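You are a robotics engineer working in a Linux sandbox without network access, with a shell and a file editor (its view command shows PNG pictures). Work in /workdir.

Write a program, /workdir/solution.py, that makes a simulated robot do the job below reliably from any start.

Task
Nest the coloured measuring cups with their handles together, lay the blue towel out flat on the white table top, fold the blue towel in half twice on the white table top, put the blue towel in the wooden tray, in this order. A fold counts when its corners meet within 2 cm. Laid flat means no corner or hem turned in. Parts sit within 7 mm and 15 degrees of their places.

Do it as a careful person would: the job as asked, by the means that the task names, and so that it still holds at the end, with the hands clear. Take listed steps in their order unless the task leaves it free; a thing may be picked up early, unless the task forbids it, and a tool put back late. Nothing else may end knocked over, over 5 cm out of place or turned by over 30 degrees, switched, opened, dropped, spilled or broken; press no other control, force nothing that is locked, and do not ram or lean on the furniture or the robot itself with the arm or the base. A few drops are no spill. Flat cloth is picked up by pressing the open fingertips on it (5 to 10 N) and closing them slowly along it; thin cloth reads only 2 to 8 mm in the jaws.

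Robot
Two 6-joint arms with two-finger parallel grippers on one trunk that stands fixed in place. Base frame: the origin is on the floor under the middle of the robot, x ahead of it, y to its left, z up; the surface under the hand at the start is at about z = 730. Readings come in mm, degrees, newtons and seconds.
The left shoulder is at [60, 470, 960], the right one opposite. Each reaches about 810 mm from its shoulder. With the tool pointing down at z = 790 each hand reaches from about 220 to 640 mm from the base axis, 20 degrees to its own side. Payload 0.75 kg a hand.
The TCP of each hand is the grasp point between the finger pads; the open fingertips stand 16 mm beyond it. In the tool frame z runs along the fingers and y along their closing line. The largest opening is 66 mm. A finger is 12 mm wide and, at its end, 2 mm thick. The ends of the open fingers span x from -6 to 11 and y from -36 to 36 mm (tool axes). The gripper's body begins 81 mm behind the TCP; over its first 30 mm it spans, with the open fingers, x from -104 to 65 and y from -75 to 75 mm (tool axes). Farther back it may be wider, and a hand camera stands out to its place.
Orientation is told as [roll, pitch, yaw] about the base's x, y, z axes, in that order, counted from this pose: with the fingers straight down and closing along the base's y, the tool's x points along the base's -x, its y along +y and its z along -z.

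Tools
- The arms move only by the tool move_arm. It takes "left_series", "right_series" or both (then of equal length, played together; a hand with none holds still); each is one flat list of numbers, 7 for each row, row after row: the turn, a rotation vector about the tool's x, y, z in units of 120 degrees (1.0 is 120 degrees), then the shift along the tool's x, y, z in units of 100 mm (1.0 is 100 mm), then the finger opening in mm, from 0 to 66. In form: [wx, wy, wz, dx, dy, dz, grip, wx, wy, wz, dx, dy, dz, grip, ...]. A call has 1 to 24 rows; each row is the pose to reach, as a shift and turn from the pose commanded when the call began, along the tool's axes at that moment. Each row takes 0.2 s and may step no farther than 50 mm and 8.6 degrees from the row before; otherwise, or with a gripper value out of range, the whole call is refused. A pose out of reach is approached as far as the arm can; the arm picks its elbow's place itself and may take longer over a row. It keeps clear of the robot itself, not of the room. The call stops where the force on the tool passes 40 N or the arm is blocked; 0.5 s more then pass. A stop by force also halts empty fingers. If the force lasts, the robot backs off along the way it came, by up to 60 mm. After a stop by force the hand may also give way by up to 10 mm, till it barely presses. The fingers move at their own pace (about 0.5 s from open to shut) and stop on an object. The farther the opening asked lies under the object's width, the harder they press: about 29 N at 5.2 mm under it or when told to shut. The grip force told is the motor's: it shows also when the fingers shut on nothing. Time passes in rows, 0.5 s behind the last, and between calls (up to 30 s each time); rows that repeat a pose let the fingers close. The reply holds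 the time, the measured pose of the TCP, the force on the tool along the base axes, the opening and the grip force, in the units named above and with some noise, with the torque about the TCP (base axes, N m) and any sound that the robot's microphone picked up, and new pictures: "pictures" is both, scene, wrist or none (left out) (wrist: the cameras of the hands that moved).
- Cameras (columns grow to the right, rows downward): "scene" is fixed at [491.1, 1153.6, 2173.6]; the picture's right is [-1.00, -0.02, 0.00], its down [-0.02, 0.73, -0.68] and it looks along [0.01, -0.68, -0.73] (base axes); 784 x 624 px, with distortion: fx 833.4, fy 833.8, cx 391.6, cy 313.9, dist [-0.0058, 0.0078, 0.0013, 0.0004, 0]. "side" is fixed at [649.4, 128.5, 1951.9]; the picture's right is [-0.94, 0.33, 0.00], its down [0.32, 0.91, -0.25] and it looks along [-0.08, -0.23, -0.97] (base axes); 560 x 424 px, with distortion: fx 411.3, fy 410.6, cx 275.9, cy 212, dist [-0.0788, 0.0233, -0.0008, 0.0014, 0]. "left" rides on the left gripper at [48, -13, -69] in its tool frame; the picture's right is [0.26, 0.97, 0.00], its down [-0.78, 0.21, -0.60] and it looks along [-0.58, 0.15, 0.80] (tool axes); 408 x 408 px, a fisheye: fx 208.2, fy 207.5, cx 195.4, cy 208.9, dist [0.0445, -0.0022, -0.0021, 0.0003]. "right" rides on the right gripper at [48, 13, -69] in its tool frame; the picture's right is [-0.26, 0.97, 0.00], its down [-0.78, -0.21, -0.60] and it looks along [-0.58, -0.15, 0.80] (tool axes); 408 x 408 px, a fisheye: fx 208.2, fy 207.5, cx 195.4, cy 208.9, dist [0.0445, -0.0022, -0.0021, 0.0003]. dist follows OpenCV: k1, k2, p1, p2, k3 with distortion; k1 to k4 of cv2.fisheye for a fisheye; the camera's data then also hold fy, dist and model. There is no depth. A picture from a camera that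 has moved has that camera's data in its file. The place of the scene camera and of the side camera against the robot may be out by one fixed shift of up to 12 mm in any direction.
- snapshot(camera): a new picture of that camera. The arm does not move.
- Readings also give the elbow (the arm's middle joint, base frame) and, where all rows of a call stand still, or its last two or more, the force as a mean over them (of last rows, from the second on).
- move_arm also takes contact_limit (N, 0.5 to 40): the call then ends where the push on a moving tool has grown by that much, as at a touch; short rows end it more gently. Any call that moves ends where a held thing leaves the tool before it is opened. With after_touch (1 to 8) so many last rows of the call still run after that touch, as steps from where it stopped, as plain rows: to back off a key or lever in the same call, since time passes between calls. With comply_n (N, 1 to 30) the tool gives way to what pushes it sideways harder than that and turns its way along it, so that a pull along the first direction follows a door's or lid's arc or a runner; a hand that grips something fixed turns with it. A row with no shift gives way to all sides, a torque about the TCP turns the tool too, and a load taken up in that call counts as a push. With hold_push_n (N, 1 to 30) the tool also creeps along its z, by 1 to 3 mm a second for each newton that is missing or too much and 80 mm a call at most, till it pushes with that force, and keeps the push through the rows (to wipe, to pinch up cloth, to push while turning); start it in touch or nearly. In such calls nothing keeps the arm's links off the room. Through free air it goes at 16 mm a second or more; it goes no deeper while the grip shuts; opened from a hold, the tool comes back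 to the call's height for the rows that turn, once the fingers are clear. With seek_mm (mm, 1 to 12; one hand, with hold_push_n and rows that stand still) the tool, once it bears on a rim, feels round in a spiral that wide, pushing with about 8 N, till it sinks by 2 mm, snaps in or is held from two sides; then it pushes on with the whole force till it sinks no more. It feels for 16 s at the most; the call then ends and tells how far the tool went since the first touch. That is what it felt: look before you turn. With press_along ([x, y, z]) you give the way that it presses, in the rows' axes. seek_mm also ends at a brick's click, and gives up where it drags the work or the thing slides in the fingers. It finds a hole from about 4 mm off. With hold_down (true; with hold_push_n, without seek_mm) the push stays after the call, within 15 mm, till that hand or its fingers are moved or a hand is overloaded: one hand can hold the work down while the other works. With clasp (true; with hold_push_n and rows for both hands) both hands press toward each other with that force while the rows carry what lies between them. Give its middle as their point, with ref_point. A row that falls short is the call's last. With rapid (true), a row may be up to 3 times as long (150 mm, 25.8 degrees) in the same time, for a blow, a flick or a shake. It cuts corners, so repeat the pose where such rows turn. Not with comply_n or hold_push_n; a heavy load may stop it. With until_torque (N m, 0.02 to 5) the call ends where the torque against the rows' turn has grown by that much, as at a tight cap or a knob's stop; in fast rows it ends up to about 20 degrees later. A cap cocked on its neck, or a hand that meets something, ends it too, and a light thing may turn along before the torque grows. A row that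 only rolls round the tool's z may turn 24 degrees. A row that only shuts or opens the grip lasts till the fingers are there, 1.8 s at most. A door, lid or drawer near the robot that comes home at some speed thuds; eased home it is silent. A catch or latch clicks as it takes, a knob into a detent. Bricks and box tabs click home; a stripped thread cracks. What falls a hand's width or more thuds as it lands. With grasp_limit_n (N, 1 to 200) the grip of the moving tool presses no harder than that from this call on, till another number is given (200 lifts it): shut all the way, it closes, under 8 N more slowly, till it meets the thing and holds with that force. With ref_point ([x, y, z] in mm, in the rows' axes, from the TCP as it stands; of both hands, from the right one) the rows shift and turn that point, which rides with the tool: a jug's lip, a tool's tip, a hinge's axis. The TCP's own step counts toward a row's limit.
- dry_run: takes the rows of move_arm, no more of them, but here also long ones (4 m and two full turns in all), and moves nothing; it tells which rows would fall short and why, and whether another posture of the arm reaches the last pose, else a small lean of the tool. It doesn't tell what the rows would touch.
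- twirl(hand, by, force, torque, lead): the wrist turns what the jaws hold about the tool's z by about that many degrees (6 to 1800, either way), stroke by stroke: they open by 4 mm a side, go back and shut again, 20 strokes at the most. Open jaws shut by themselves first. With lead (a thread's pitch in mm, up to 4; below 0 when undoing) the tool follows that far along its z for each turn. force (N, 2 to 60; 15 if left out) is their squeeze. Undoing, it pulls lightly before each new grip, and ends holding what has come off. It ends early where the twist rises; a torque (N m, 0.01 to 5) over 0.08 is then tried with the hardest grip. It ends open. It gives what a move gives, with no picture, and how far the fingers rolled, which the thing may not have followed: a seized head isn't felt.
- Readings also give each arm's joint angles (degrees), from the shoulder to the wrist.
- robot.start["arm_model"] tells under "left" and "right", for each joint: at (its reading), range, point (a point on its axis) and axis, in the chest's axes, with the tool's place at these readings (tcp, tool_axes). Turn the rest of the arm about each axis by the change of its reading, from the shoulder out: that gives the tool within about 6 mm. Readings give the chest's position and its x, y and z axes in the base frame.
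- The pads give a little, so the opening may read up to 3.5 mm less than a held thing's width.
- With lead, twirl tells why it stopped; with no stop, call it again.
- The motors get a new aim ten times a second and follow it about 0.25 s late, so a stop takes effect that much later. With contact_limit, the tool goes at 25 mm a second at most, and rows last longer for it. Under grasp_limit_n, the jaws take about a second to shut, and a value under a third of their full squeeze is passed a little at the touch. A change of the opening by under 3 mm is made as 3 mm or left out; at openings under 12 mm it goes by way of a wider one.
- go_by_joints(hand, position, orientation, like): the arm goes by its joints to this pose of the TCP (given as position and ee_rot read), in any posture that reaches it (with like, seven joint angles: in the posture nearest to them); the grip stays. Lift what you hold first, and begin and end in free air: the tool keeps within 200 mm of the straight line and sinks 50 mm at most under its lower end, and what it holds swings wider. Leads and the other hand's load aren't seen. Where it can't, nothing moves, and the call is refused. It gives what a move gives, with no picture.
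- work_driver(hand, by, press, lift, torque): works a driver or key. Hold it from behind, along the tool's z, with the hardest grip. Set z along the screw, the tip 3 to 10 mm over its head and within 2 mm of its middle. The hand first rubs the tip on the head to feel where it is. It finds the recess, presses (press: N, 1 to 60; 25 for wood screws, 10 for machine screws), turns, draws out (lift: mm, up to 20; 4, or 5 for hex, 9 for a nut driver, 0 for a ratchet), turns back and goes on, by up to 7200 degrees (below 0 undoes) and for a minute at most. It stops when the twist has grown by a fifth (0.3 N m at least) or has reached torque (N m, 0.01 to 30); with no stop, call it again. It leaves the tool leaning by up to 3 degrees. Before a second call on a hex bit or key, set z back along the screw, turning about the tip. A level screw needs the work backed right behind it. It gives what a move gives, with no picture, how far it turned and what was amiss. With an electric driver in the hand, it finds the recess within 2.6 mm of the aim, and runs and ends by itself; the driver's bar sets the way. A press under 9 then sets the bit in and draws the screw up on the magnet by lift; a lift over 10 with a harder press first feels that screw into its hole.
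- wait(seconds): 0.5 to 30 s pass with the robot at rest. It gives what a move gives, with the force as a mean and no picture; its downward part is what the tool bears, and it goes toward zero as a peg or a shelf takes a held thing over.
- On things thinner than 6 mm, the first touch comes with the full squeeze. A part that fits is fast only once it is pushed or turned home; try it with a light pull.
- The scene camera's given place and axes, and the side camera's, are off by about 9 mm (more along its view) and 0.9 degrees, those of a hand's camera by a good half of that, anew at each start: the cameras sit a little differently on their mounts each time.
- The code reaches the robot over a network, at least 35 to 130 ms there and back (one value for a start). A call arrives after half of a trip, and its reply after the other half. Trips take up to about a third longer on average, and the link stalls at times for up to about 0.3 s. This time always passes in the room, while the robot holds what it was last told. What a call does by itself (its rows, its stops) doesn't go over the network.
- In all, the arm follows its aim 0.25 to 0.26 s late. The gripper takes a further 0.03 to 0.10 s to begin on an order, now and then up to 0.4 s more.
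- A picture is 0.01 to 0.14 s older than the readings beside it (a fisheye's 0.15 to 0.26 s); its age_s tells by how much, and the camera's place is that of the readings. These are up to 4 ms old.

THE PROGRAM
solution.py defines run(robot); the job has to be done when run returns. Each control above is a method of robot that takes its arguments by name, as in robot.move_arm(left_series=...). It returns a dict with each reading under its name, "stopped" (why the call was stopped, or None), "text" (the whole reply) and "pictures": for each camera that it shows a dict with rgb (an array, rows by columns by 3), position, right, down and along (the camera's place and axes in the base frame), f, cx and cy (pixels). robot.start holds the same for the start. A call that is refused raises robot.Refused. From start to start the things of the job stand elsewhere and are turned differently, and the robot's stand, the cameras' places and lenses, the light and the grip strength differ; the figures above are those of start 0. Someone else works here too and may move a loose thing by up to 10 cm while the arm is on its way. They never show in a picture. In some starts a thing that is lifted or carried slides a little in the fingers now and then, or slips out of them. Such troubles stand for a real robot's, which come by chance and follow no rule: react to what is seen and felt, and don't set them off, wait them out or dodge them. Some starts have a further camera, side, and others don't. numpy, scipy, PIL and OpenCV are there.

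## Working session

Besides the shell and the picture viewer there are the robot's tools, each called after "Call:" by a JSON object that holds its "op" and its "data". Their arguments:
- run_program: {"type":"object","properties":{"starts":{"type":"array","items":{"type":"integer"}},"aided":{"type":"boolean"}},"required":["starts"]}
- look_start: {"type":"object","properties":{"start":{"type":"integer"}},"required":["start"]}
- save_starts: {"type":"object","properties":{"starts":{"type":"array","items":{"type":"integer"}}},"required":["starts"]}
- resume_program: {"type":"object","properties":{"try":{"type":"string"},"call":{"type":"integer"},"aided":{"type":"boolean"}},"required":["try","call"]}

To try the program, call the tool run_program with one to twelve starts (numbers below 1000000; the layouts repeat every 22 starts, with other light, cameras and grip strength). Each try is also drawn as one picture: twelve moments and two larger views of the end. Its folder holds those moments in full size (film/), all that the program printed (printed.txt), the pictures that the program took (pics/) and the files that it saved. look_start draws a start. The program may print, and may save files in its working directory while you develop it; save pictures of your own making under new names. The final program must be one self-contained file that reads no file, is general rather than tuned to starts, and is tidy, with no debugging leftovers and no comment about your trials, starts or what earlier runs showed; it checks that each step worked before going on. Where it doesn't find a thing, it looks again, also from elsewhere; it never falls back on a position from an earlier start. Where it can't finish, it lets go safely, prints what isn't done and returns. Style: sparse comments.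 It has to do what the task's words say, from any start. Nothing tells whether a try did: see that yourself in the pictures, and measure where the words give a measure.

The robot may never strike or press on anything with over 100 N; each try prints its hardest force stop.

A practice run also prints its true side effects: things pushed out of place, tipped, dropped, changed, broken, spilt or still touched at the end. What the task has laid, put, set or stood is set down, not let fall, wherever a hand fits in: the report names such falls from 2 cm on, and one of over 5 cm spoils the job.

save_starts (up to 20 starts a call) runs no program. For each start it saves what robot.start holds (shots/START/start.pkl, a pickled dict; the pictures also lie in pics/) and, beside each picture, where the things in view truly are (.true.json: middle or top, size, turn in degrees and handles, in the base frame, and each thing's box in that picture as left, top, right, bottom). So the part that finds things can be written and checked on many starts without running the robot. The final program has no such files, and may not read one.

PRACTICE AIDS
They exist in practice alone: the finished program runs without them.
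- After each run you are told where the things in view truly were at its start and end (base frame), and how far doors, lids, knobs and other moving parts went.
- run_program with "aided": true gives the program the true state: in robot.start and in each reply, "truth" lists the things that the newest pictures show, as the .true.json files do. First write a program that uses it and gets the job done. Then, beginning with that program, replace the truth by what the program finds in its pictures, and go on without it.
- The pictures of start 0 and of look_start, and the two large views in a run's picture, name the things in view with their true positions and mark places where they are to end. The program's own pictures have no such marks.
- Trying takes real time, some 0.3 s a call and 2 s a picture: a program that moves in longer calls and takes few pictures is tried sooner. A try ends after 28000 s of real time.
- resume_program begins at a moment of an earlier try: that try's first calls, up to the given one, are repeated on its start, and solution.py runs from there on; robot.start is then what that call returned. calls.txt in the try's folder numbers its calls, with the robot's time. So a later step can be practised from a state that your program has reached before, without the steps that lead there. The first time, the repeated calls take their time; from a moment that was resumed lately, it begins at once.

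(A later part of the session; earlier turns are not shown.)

View /workdir/tmp/m.png

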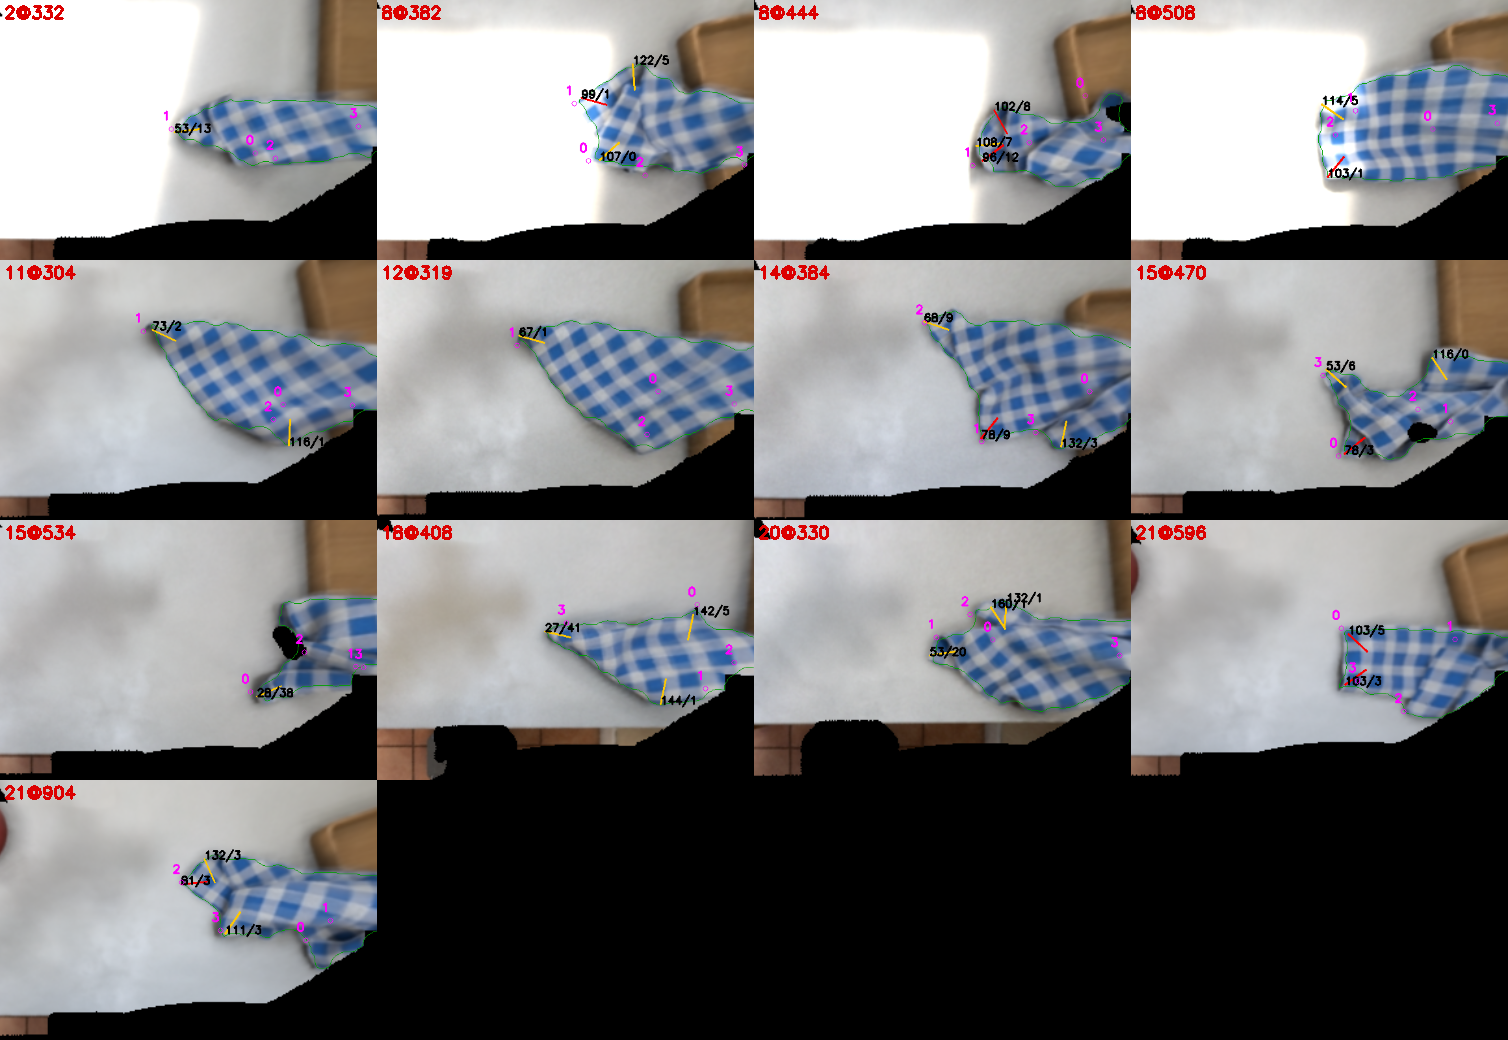

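```bash
cd /workdir && wc -l src/*.py dev/*.py && cat src/p7_towel.py
```

```text
   151 src/p1_geom.py
   262 src/p2_arm.py
   313 src/p3_sight.py
   392 src/p4_cups.py
   180 src/p5_cloth.py
   114 src/p6_hands.py
   474 src/p7_towel.py
    30 dev/base0.py
    38 dev/cam0.py
    87 dev/cup0.py
   114 dev/devlib.py
    53 dev/e1.py
    18 dev/e10.py
    14 dev/e11.py
    23 dev/e12.py
    17 dev/e13.py
    19 dev/e14.py
    26 dev/e15.py
    18 dev/e16.py
    17 dev/e17.py
    17 dev/e18.py
    21 dev/e19.py
     8 dev/e2.py
    34 dev/e3.py
    26 dev/e4.py
    13 dev/e5.py
    18 dev/e6.py
    19 dev/e7.py
    16 dev/e8.py
    13 dev/e9.py
    80 dev/exp_base.py
     9 dev/full.py
    17 dev/k1.py
    28 dev/kin0.py
  1886 dev/lib.py
    16 dev/mont.py
   189 dev/oldlib.py
  4770 total


# ---------------------------------------------------------------- spreading, folding and stowing the towel

class Fold:
    """A fold made by pinching both ends of its crease, lifting, and laying the doubled towel down again."""

    def __init__(self, opening, push, shift, insets, turning, laying):
        self.opening, self.push, self.shift, self.insets = opening, push, shift, insets
        self.turning, self.laying = turning, laying
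        self.slow, self.test = 1, False  # DEBUG


# Stations: distance from the place of the crease, height, roll of the hands.
FOLDS = [Fold(50, 5.0, 3, (19, 19), (190, 230, 10), [(275, 225, 15), (255, 202, 15), (215, 190, 15), (185, 173, 15),
                                                     (140, 140, 20), (70, 70, 25), (20, 10, 28)]),
         Fold(66, 4.0, 2, (19, 19), (150, 155, 10), [(205, 150, 15), (185, 126, 15), (145, 113, 15), (115, 96, 18),
                                                     (70, 62, 25), (20, 12, 28)])]
HANG = 262.0
CREASE = np.array([335.0, -76.0, TABLE])
SIZES = [(WIDTH - 3, LENGTH), (LENGTH / 2 - 3, WIDTH), (WIDTH / 2, LENGTH / 2 - 3)]


class Towel:
    def __init__(self, rig, cups):
        self.rig, self.cups = rig, cups
        self.sides = {rig.left: 1, rig.right: -1}
        self.tray = self.heights = self.near = None
        self.middle = -90.0
        self.laid = []
        self.misses = 0
        self.style, self.pull, self.scoop = (50, 6), 6, (48, 5)

    # What is where

    def look_at_tray(self):
        """Finds the tray and notes how high things stand on the table. Returns the pictures."""
        rig, arm, views = self.rig, self.rig.right, []
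        arm.grip = OPEN
        place = at((450, -470), 0) if self.tray is None else self.tray[:3, 3]
        for aside in ((0, -70), (90, 0), (-90, 0), (0, 150)):
            bring(rig, {arm: outstretched(arm, fingertips(at(place[:2] + aside, TABLE + 270), 90))})
            views += rig.look(arm)
            tray = find_tray(views)
            if tray is not None:
                self.tray = tray
                if norm((tray[:3, 3] - place)[:2]) < 45 + 100 * (len(views) > 1):
                    break
        if self.tray is None:
            raise Trouble("the tray is not to be seen")
        outside = (np.abs(carry(inv(self.tray), MAP)[..., :2]) - np.array(TRAY[:2]) / 2).max(-1)
        self.heights = np.float32(np.where(outside > 0, 0, np.where(outside > -12, TRAY[2], TRAY_FLOOR)))
        for cup in self.cups:
            for point, radius in zip(*cup.footprint()):
                self.heights[norm((MAP - point)[..., :2]) < radius] = cup.foot + cup.height - TABLE
        lane = self.heights[:, np.abs(MAP[0, :, 0] - 520) < 30].any(1)
        ys = MAP[:, 0, 1]
        self.middle = (ys[lane & (ys < -90)].max(initial=-400) + ys[lane & (ys > -90)].min(initial=220)) / 2
        return views

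    def scan(self):
        rig, views = self.rig, []
        for x, aside in ((335, 150), (490, 170)):
            for arm in rig.arms:
                arm.grip = OPEN
            bring(rig, {arm: outstretched(arm, fingertips(np.array([x, self.middle + 15 + side * aside, TABLE + 235]), -10 * side))
                        for arm, side in self.sides.items()})
            views += rig.look(*rig.arms)
        self.near = near_edge(views) if self.near is None else self.near
        return Chart(views)

    def touches(self, T):
        points = carry(T, HAND)
        heights = on_map(cv2.dilate(self.heights, disc(7)), points[None])[0]
        return ((heights > TRAY_FLOOR) & (points[:, 2] < TABLE + heights + 8)).any()

    def pinch_pose(self, arm, point, yaw, slack=20, flips=(0,)):
        """The easiest pose for a pinch at point whose ridge runs about along yaw, or None."""
        options = []
        point = at(point, TABLE + min(TRAY_FLOOR, on_map(self.heights, point[None, None])[0, 0]))
        for twist in range(-slack, slack + 1, 10):
            for flip in flips:
                for lean in (0, 10, -10, 20, -20, 28, -28, 35, -35):
                    T = fingertips(point, yaw + twist + flip, lean)
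                    if strain(arm, T) < 578 and clearance(T) > 0:
                        options.append((abs(lean) + abs(twist) + 0.1 * flip + 0.6 * max(0, strain(arm, T) - 550), T))
        for _, T in sorted(options, key=lambda option: option[0]):
            qs = [reach_for(arm, shifted(T, UP * h)) for h in (0, 80)]
            if all(q is not None and arm.room(q) > 2 and q[4] > 12 for q in qs) and not self.touches(T):
                return T
        return None

    def bite(self, chart, corner):
        """The point nearest to the corner at which both fingertips are on the cloth; farther in after a miss."""
        inward = heading(corner.inward)
        across = np.cross(UP, inward) * (PINCH / 2 + 3)
        for inset in range(26 if corner.blunt > 8 else 34, 60, 3):
            point = corner.tip + inward * inset
            if on_map(chart.mask, np.array([[point - across, point + across]])).all():
                break
        return point + inward * 5 * (self.misses % 4)

    def twist(self):
        return (0, 35, -35, 70)[self.misses % 4]

    def pinch(self, poses, slides=None, opening=PINCH):
        rig, slides = self.rig, slides or {arm: 0 * UP for arm in poses}
        alight(rig, poses, opening)
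        rub(rig, slides, 0, PRESS + 1.5 * (self.misses % 3))
        print('   shut', [(arm.name, tip_of(poses[arm]).round(), arm.width, round(tip_of(arm.tool())[2] - TABLE, 1), arm.offset) for arm in poses])  # DEBUG
        self.misses += 1
        if not all(arm.holds() for arm in poses):
            rub(rig, {arm: -by for arm, by in slides.items()}, opening)
            raise Trouble("a pinch missed the towel")
        sweep(rig, [{arm: shifted(arm.wanted(), UP * h) for arm in poses} for h in (8, 25, 70)], 35)
        self.misses = 0

    def let_go(self):
        """Lays down whatever the hands still hold and lifts them clear."""
        rig = self.rig
        empty = [arm for arm in rig.arms if not arm.holds() and arm.wanted()[2, 3] < TABLE + 110]
        if empty:
            rig.fingers(empty, PINCH)
            rig.follow({arm: [outstretched(arm, shifted(arm.wanted(), UP * h)) for h in (20, 100)] for arm in empty})
        holding = [arm for arm in rig.arms if arm.holds()]
        if not holding:
            return
        if len(holding) == 1:
            park(rig, rig.left if holding[0] is rig.right else rig.right)
        paths = {}
        for arm in holding:
            tip = tip_of(arm.wanted())
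            spot = at(tip[:2].clip((320, self.middle - 180), (560, self.middle + 180)), TABLE)
            heights = max(70, (tip[2] - TABLE) / 2), 70, 18
            paths[arm] = [outstretched(arm, fingertips(spot + UP * h, bearing(arm.wanted()[:3, 1]) - 90)) for h in heights]
        rig.follow(paths, step=25)
        rig.fingers(holding, PINCH)
        rig.follow({arm: [path[1], outstretched(arm, shifted(path[1], UP * 60))] for arm, path in paths.items()})

    # Spreading

    def trail(self, chart):
        """Hangs the towel from the right hand and draws it out, so that its lowest corner trails behind."""
        rig, arm = self.rig, self.rig.right
        spots = [(self.bite(chart, corner), corner.inward) for corner in sorted(chart.corners, key=lambda c: -c.tip[1])]
        inside = MAP[cv2.erode(chart.mask, disc(20)) > 0][::60]
        spots += [(point, 45) for point in inside[norm(inside - arm.shoulder).argsort()]]
        spots = [(point, yaw + self.twist()) for point, yaw in spots[self.misses // 2:] + spots]
        grasp = next((T for T in (self.pinch_pose(arm, *spot, slack=60) for spot in spots) if T is not None), None)
        if grasp is None:
            return self.fetch(spots)
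        park(rig, rig.left)
        self.pinch({arm: grasp})
        bring(rig, {arm: outstretched(arm, fingertips(np.array([380, -120, TABLE + 300]), 20, 20, 50))})
        stations = [((360, 90, 535), 60, 80), ((358, 70, 490), 65, 74), ((355, -20, 415), 75, 62),
                    ((350, -210, 265), 90, 42), ((340, -400, 110), 90, 25)]
        stations = [{arm: fingertips(np.array(point) + UP * TABLE, yaw, lean)} for point, yaw, lean in stations]
        sweep(rig, stations[:1], 30)
        rig.note(rig.robot.wait(seconds=1.0))
        sweep(rig, stations[1:])
        return None

    def fetch(self, spots):
        """Draws a towel that the right hand cannot reach to the middle."""
        arm = self.rig.left
        grasp = next((T for T in (self.pinch_pose(arm, *spot, slack=90) for spot in spots) if T is not None), None)
        if grasp is None:
            raise Trouble("the towel is out of reach")
        self.pinch({arm: grasp})
        sweep(self.rig, [{arm: outstretched(arm, fingertips(np.array([380, -60, TABLE + h]), -45))} for h in (250, 120)])

    def double_over(self, chart):
        """Lays the towel out doubled along a diagonal, which bares all four corners."""
        rig, left, right = self.rig, self.rig.left, self.rig.right
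        self.trail(chart)
        if not right.holds():
            return self.let_go()
        left.grip, views = OPEN, []
        for place in ((330, -10), (400, -70)):
            bring(rig, {left: outstretched(left, fingertips(at(place, TABLE + 220), 0))})
            views += rig.look(left)
        chart = Chart(views)
        self.last = chart  # DEBUG
        corner = max(chart.corners, key=lambda c: c.tip[1], default=None)
        if corner is None:
            raise Trouble("the towel's lowest corner is not to be seen")
        grasp = self.pinch_pose(left, self.bite(chart, corner), corner.inward, slack=40)
        print('   trailed', corner.tip, round(corner.angle), round(corner.blunt), round(corner.inward))  # DEBUG
        if grasp is None:
            raise Trouble("the towel's lowest corner is out of reach")
        width = min(norm(tip_of(grasp) - tip_of(right.tool())), 410)
        self.pinch({left: grasp})

        def pair(x, height, width):
            return {arm: outstretched(arm, fingertips(np.array([x, self.middle + side * width / 2, TABLE + height]), -90 * side, 10))
                    for arm, side in self.sides.items()}

        sweep(rig, [pair(340, 240, width)], 25)
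        width = tauten(rig, lambda width: pair(330, 320, width), width, 455, 18)
        self.lay_away(lambda x, height: pair(x, height, width), 235 if width > 385 else HANG)
        return None

    def lay_away(self, pair, hang):
        """Lays hanging cloth down from the table's near edge on. pair gives the hands' poses for an x and a height."""
        rig, start, end = self.rig, max(self.near - 20, 225), max(self.near, 225) + 55 + hang
        sweep(rig, [pair(start, 1.25 * hang)], 30)
        sweep(rig, [pair(start + x, height) for x, height in draping(hang, end - start)])
        rig.fingers(rig.arms, PINCH)
        rig.follow({arm: [pair(end, height)[arm] for height in (50, 120)] for arm in rig.arms})

    def hems(self, chart):
        """Pairs of corners joined by a long hem that lies on top, the left one first, with the side the cloth is on."""
        found = []
        for a in chart.corners:
            for b in chart.corners:
                if 335 < norm(b.tip - a.tip) < 455 and abs((b.tip - a.tip)[1]) > 200:
                    score, beyond = chart.hem(a.tip, b.tip), b.tip[1] < a.tip[1]
                    print('   hem', a.tip[:2], b.tip[:2], round(score, 2), a.square, b.square)  # DEBUG
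                    if score > 0.6:
                        found.append((score, (a, b) if beyond else (b, a), beyond))
        return found

    @staticmethod
    def crease_lean(arm, point, yaw):
        return next((lean for lean in range(20, 36, 2) if strain(arm, fingertips(point, yaw, lean)) < 556), 36)

    def crease_pose(self, arm, point, yaw):
        return fingertips(point, yaw, self.crease_lean(arm, point, yaw))

    def site(self):
        """The middle of the place for the flat towel, and the bearing of its short sides."""
        free = cv2.distanceTransform(np.uint8(self.heights == 0), cv2.DIST_L2, 5) * CELL
        s, t = np.meshgrid(np.linspace(-WIDTH / 2, WIDTH / 2 + 60, 12), [-LENGTH / 2, LENGTH / 2])
        best = -math.inf, None
        for angle in (-12, -8, -4, 0):
            d, n = heading(angle), heading(angle + 90)
            for x in range(390, 461, 10):
                for y in range(-120, -29, 5):
                    middle = np.array([x, y, TABLE])
                    sides = middle + s[..., None] * d + t[..., None] * n
                    ends = {arm: self.crease_pose(arm, middle - side * 126 * d, angle) for arm, side in self.sides.items()}
                    reach = max(strain(arm, T) for arm, T in ends.items())
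                    start = norm((middle + 229 * d + 195 * n - self.rig.left.shoulder)[:2])
                    margins = np.array([on_map(free, sides).min(), sides[..., 0].min() - self.near + 15, 590 - reach,
                                        2 * (745 - start), 20 + 2 * clearance(ends[self.rig.left]), -45 - y])
                    best = max(best, (-np.exp(-margins / 10).sum(), (middle, angle)), key=lambda option: option[0])
        return best[1]

    def hem_grips(self, corners):
        """Pinches by two square corners that raise one ridge along the hem between them, or None."""
        hem, poses = bearing(corners[1].tip - corners[0].tip), {}
        opening, margin = self.style
        for (arm, side), corner in zip(self.sides.items(), corners):
            twist = math.copysign(45, wrap(hem + 90 - 90 * side - corner.inward))
            point = corner.apex + 13 * heading(corner.inward + twist) + (margin - 3 + opening / 2) * heading(corner.inward - twist)
            poses[arm] = self.pinch_pose(arm, point, corner.inward + twist, 0) if corner.square else None
            if poses[arm] is None:
                return None
        return poses

    def corner_grips(self, chart, corners, away):
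        """Pinches that raise a ridge into each corner, and the slides that keep the hem between them from stretching."""
        hem, poses, slides = corners[1].tip - corners[0].tip, {}, {}
        for (arm, side), corner in zip(self.sides.items(), corners):
            poses[arm] = self.pinch_pose(arm, self.bite(chart, corner), corner.inward, 30 if away else 10, (0, 180) if away else (0,))
            if poses[arm] is None:
                return None, None
            askew = abs(wrap(corner.inward - bearing(side * hem)))
            slides[arm] = heading(corner.inward) * min(22, askew / 2)
        return poses, slides

    def lay(self, chart, corners, away):
        """Lifts the towel by two corners and draws it down onto the table, toward the robot or away from it."""
        rig = self.rig
        hem, square = corners[1].tip - corners[0].tip, all(corner.square for corner in corners)
        poses, slides = self.hem_grips(corners) if self.style else None, None
        ridge = poses is not None
        if not ridge:
            poses, slides = self.corner_grips(chart, corners, away)
        if poses is None:
            return False
        opening, margin = self.style if ridge else (PINCH, 0)
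        hang = WIDTH - opening - margin if ridge else HANG
        self.used = away, self.style if ridge else None, self.pull  # DEBUG
        self.pinch(poses, slides, opening)
        middle, angle = (np.array([400, self.middle, TABLE]), 0) if away else self.site()
        d, n = heading(angle), heading(angle + 90)
        slack = min(max(LENGTH - 7 - norm(hem), 0), 50 if square else 10)
        width = norm(tip_of(rig.left.wanted()) - tip_of(rig.right.wanted())) + slack
        yaws = {arm: side * np.clip(side * (yaw_at(arm, poses[arm]) + wrap(angle - 90 - bearing(hem))), -170, 70)
                for arm, side in self.sides.items()}
        print('   lay', self.used, middle, angle, round(width), [round(y) for y in yaws.values()])  # DEBUG

        def pair(s, height, width):
            return {arm: outstretched(arm, fingertips(middle + s * d + side * width / 2 * n + UP * height, yaws[arm]))
                    for arm, side in self.sides.items()}

        self.laid.append(away)
        sweep(rig, [pair(-30, 200, width - 10)], 30)
        width = tauten(rig, lambda width: pair(0 if away else 60, 320, width), width - 6, width + (self.pull if square else 30), 9)
        if away:
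            self.lay_away(lambda x, height: pair(x - middle[0], height, width), hang)
            return True
        start = next(s for s in range(290, 0, -10) if norm((middle + s * d + width / 2 * n - rig.left.shoulder)[:2]) < 740)
        end = WIDTH / 2 - hang - margin if ridge else -105
        sweep(rig, [pair(start, 1.2 * hang, width)], 30)
        rig.note(rig.robot.wait(seconds=0.7))
        probe(rig, 'hanging', 'scene')  # DEBUG
        sweep(rig, [pair(start - s, height, width) for s, height in draping(hang, start - end)])
        for arm in rig.arms:
            arm.trim()
        if ridge:
            sweep(rig, [pair(end, margin + 4, width), pair(end + margin, 3, width)], 6)
            probe(rig, 'landed', 'left')  # DEBUG
            rub(rig, {arm: -(opening / 2 + 4 + margin) * d for arm in rig.arms}, min(opening + 8, OPEN), 4)
        else:
            sweep(rig, [pair(-103, 12, width), pair(-105, 3, width)], 6)
            rub(rig, {arm: -25 * heading(yaws[arm]) for arm in rig.arms}, 55, 4)
        rise(rig, rig.arms)
        return True

    def spread(self, chart):
        """Takes one step toward a flat towel. Corners that hung free in one lay are clean for the next."""
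        laid, options = self.laid, []
        if len(laid) < 7 and chart.area > 0.5 * LENGTH * WIDTH:
            for score, corners, near in self.hems(chart):
                square = all(corner.square for corner in corners)
                if laid:
                    score += square + (1.5 * near if laid[-1] else 0.5 * (not near))
                options.append((score, corners, not (laid and near and square and laid[-2:] != [False] * 2)))
        for _, corners, away in sorted(options, key=lambda option: -option[0]):
            if self.lay(chart, corners, away):
                return
        self.laid = []
        self.double_over(chart)

    def close_up(self, arm, corner):
        """A pose from which the hand's camera sees the corner from near by."""
        for yaw in np.array([0, -45, 45, -90, 90, -135, 135]) * self.sides[arm]:
            T = outstretched(arm, fingertips(corner - 45 * heading(yaw) + UP * 55, yaw))
            if clearance(T) > 0 and not self.touches(T) and reach_for(arm, T) is not None:
                return T
        return outstretched(arm, fingertips(corner + UP * 135, 0))

    def corner_views(self, box):
        rig, views = self.rig, []
        for corners in ((box[3], box[2]), (box[0], box[1])):
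            poses = {arm: self.close_up(arm, corner) for arm, corner in zip(rig.arms, corners)}
            bring(rig, {arm: shifted(T, UP * 60) for arm, T in poses.items()})
            rig.follow({arm: [T] for arm, T in poses.items()})
            views += rig.look(*rig.arms)
            rig.follow({arm: [shifted(T, UP * 60)] for arm, T in poses.items()})
        return views

    # Folding

    def fold(self, box, fold):
        """Halves the towel; box holds its corners anticlockwise from the near left one."""
        rig = self.rig
        near, far = (box[0] + box[1]) / 2, (box[2] + box[3]) / 2
        across = bearing(near - far)
        near, far = near - fold.insets[0] * heading(across), far + fold.insets[1] * heading(across)
        middle, width = (near + far) / 2 + fold.shift * heading(across + 90), norm(near - far)
        leans = {arm: self.crease_lean(arm, middle + side * width / 2 * heading(across), across + 180)
                 for arm, side in self.sides.items()}
        leans[rig.left] = max(leans[rig.left], leans[rig.right] - 6)

        def bar(centre, height, across, roll, leans):
            return {arm: tilted(fingertips(centre + side * width / 2 * heading(across) + UP * height,
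                                           across + 90 + 90 * side, side * leans[arm]), roll, across - 90)
                    for arm, side in self.sides.items()}

        print('   fold', middle, round(across), round(width), leans.values())  # DEBUG
        alight(rig, bar(middle, 0, across, 0, leans), fold.opening)
        still = {arm: 0 * UP for arm in rig.arms}
        probe(rig, 'touch', 'right')  # DEBUG
        rub(rig, still, 0, fold.push, fold.slow)
        print('   shut', [(arm.width, arm.squeeze) for arm in rig.arms])  # DEBUG
        probe(rig, 'shut', 'left', 'right')  # DEBUG
        if fold.test or not all(arm.holds() and arm.width < 8 for arm in rig.arms):
            rub(rig, still, fold.opening, fold.push)
            rise(rig, rig.arms)
            raise Trouble("the crease did not come up between the fingers")
        d, easy = heading(-8), {rig.left: 10, rig.right: 5}
        s, height, roll = fold.turning
        stations = [bar(middle, h, across, 0, leans) for h in (10, 40, height - 12)]
        stations.append(bar(CREASE + s * d, height, 125, roll, {rig.left: 25, rig.right: 15}))
        stations += [bar(CREASE + s * d, height, 82, roll, easy) for s, height, roll in fold.laying]
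        stations = [{arm: outstretched(arm, T) for arm, T in station.items()} for station in stations]
        sweep(rig, stations[:2])
        probe(rig, 'lifted', 'left', 'right')  # DEBUG
        sweep(rig, stations[2:5])
        probe(rig, 'hanging', 'scene')  # DEBUG
        sweep(rig, stations[5:], 15)
        probe(rig, 'landed', 'scene')  # DEBUG
        rig.fingers(rig.arms, 24)
        rig.follow({arm: [shifted(T, -17 * d + UP * 15), outstretched(arm, shifted(T, -28 * d + UP * 70))]
                    for arm, T in stations[-1].items()}, step=15)

    # Stowing

    def stow(self, box):
        """Takes the folded towel by the corner where its four tips meet and lays it into the tray."""
        rig, arm = self.rig, self.rig.right
        corner = box[2]
        inward = bearing(unit(box[1] - corner) + unit(box[3] - corner))
        park(rig, rig.left)
        self.look_at_tray()
        pin, yaw = corner + self.scoop[0] * heading(inward), inward - 90
        alight(rig, {arm: scooping(pin, inward, yaw, OPEN)}, OPEN)
        probe(rig, 'touch', 'right')  # DEBUG
        openings = steps(OPEN, 0)
        stroke(rig, {arm: [shifted(scooping(pin, inward, yaw, opening), UP * 2) for opening in openings]}, openings, self.scoop[1])
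        probe(rig, 'shut', 'right')  # DEBUG
        print('   scooped', arm.width, arm.squeeze)  # DEBUG

        def way(*stations):
            return [{arm: outstretched(arm, tilted(fingertips(point, yaw), roll, yaw + 90))} for point, yaw, roll in stations]

        d = heading(inward)
        sweep(rig, way((pin + UP * 12, yaw, 18), (pin + 15 * d + UP * 65, yaw, 8)))
        probe(rig, 'lifted', 'right')  # DEBUG
        along = yaw_of(self.tray) + (34 if self.tray[0, 3] > 420 else 214)
        n, turned = heading(along), along + 11 - 90
        centre = self.tray[:3, 3] + (self.scoop[0] - 33) * n
        sweep(rig, way((pin + 60 * d + UP * 170, yaw, 0), (pin + 70 * d + UP * 265, yaw, 0),
                       (centre + 145 * n + UP * 275, turned, 0)), 25)
        probe(rig, 'hanging', 'scene')  # DEBUG
        sweep(rig, way(*[(centre + s * n + UP * height, turned, roll) for s, height, roll in (
            (145, 240, 0), (130, 221, 5), (95, 207, 10), (45, 172, 15), (-25, 98, 18), (-85, 22, 22))]), 15)
        pin = centre - 91 * n
        rig.move(arm, *[shifted(scooping(pin, along + 11, turned, 0), UP * h) for h in (8, 4, 2)])
        probe(rig, 'landed', 'right')  # DEBUG
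        openings = steps(6, self.scoop[0] + 8)
        stroke(rig, {arm: [shifted(scooping(pin, along + 11, turned, opening), UP * 2) for opening in openings]}, openings, 2)
        rise(rig, [arm])

    def stowed(self):
        """Tells whether the towel lies folded within the tray, and returns what is seen of it."""
        chart = Chart(self.look_at_tray(), TABLE + TRAY_FLOOR + 3)
        self.last = chart  # DEBUG
        if not chart.whole:
            return False, chart
        inside = np.abs(carry(inv(self.tray), chart.outline)[:, :2]).max(0) < np.array(TRAY[:2]) / 2 - 5
        size = np.sort(cv2.minAreaRect(np.float32(chart.outline[:, :2]))[1])
        print('   stowed', inside, size, round(chart.area))  # DEBUG
        return inside.all() and np.abs(size - SIZES[2]).max() < 25, chart

    def finish(self):
        folds = None
        self.look_at_tray()
        for _ in range(24):
            try:
                chart = self.scan()
                self.last = chart  # DEBUG
                if not chart.found:
                    folds, chart = None, self.stowed()[1]
                if not chart.found:
                    raise Trouble("the towel is not to be seen")
                stages = [0] if folds is None else range(folds, min(folds + 2, 3))
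                folds = next((stage for stage in stages if chart.measures(*SIZES[stage])), None)
                print('state', folds, round(chart.area / LENGTH / WIDTH, 2), self.rig.robot.t, len(self.rig.robot.log) - 1 + self.rig.robot.base, truth_of(self.rig.robot))  # DEBUG
                if folds is None:
                    self.spread(chart)
                elif folds < 2:
                    self.fold(chart.box, FOLDS[folds])
                else:
                    self.stow(chart.box)
                    if self.stowed()[0]:
                        return
            except Trouble as trouble:
                print(trouble)
                self.let_go()
        raise Trouble("the towel is not folded in the tray")
```

```bash
cd /workdir && cat src/p6_hands.py
```

```text
# ---------------------------------------------------------------- handling cloth

PINCH = 50.0
PRESS = 5.0


def fingertips(point, yaw, lean=0.0, toward=None):
    """The tool's pose that has the ends of its fingers at point."""
    return hand_pose(point + UP * 6 * abs(math.sin(math.radians(lean))), yaw, lean, toward) @ pose((-PAD, 0, -TIP))


def tip_of(T):
    return carry(T, (PAD, 0, TIP))


def yaw_at(arm, T):
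    """The hand's yaw, counted the way its wrist has turned to it."""
    azimuth = bearing(T[:3, 3] - arm.shoulder)
    return azimuth + wrap(bearing(T[:3, 1]) - 90 - azimuth)


def tilted(T, angle, toward):
    """Turns the tool about its fingertips so that they point more toward the given bearing."""
    return pose(tip_of(T), turn(angle * heading(toward - 90))) @ pose(-tip_of(T)) @ T


def outstretched(arm, T):
    """Leans the tool away from the shoulder as far as the reach demands."""
    toward = bearing(tip_of(T) - arm.shoulder)
    for angle in range(max(0, int(tip_of(T)[2] - arm.shoulder[2]) // 6), 112, 2):
        if strain(arm, tilted(T, angle, toward)) < 563:
            break
    return tilted(T, angle, toward)


def scooping(pin, inward, yaw, opening):
    """One fingertip on the folded towel at pin, the other on the table outside its corner."""
    opening = max(opening, 6)
    roll = min(24, math.degrees(math.asin(min(1, 6 / opening))))
    between = -math.cos(math.radians(roll)) * heading(inward) + math.sin(math.radians(roll)) * UP
    return tilted(fingertips(pin + between * opening / 2, yaw), roll, inward)


def stroke(rig, paths, openings, push):
    """Presses the fingertips down while they slide through the poses and the openings."""
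    aims, grips = {}, {}
    for arm, path in paths.items():
        goals = [arm.goal]
        for T in path:
            goals.append(arm.solve(T, goals[-1]))
            if goals[-1] is None:
                raise Trouble(f"the {arm.name} hand cannot reach {T[:3, 3].round()}")
        aims[arm] = arm.aims(goals[:1], push / 2) + arm.aims(goals[:1] * 2 + goals[1:], push)
        grips[arm] = np.r_[[arm.grip] * 3, openings]
    rig.send(aims, grips, landed=True)


def steps(start, end):
    """Openings from start to end, in steps that the gripper makes properly."""
    return np.linspace(start, end, int(abs(end - start) / 4.9) + 1)[1:]


def rub(rig, slides, opening, push=PRESS, slow=1):
    """Opens or shuts the fingers along the cloth while each hand slides by the given amount."""
    openings = np.repeat(steps(next(iter(slides)).grip, opening), slow)
    shares = np.arange(1, len(openings) + 1) / len(openings)
    stroke(rig, {arm: [shifted(arm.wanted(), by * s) for s in shares] for arm, by in slides.items()}, openings, push)


def alight(rig, poses, opening):
    """Comes down from above until the fingertips just touch."""
    for arm in poses:
        arm.grip = opening
    bring(rig, {arm: shifted(T, UP * 80) for arm, T in poses.items()})
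    rig.follow({arm: [shifted(T, UP * h) for h in (55, 38)] for arm, T in poses.items()})
    rig.lower(poses, [20, 10, 2], step=4.6)


def bring(rig, poses):
    goals = {arm: reach_for(arm, T) for arm, T in poses.items()}
    if any(q is None for q in goals.values()):
        raise Trouble("a place is out of reach")
    rig.travel(goals)


def rise(rig, arms, height=70.0):
    rig.follow({arm: [shifted(arm.wanted(), UP * h) for h in (8, 25, height)] for arm in arms})


def sweep(rig, stations, step=20.0):
    """Takes the hands through a list of stations, each a pose per arm, and checks that they still hold."""
    rig.follow({arm: [station[arm] for station in stations] for arm in stations[0]}, step=step)
    if not all(arm.holds() for arm in stations[0]):
        raise Trouble("the towel slipped")


def tauten(rig, pair, width, limit, step):
    """Draws the hands apart until the cloth holds them back. pair gives their poses for a width."""
    while True:
        sweep(rig, [pair(width)], 30)
        span = norm(tip_of(rig.left.tool()) - tip_of(rig.right.tool()))
        print('      span', round(width), round(width - span, 1), rig.left.force[1], rig.right.force[1])  # DEBUG
        if width - span > 8 or width >= limit:
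            return min(width, span + 5)
        width = min(width + step, limit)


def draping(hang, run):
    """Distances and heights along which hanging cloth is laid so that its lower end trails all the time."""
    heights = np.array([1.13, 1.03, 0.97, 0.915, 0.75, 0.5, 0.26, 0.1]) * hang
    trailing = np.array([0, 0, 0.12, 0.2, 0.445, 0.725, 0.91, 0.98]) * hang
    return list(zip(trailing + np.array([0, 0.2, 0.4, 0.6, 0.7, 0.8, 0.9, 0.95]) * (run - hang), heights))
```

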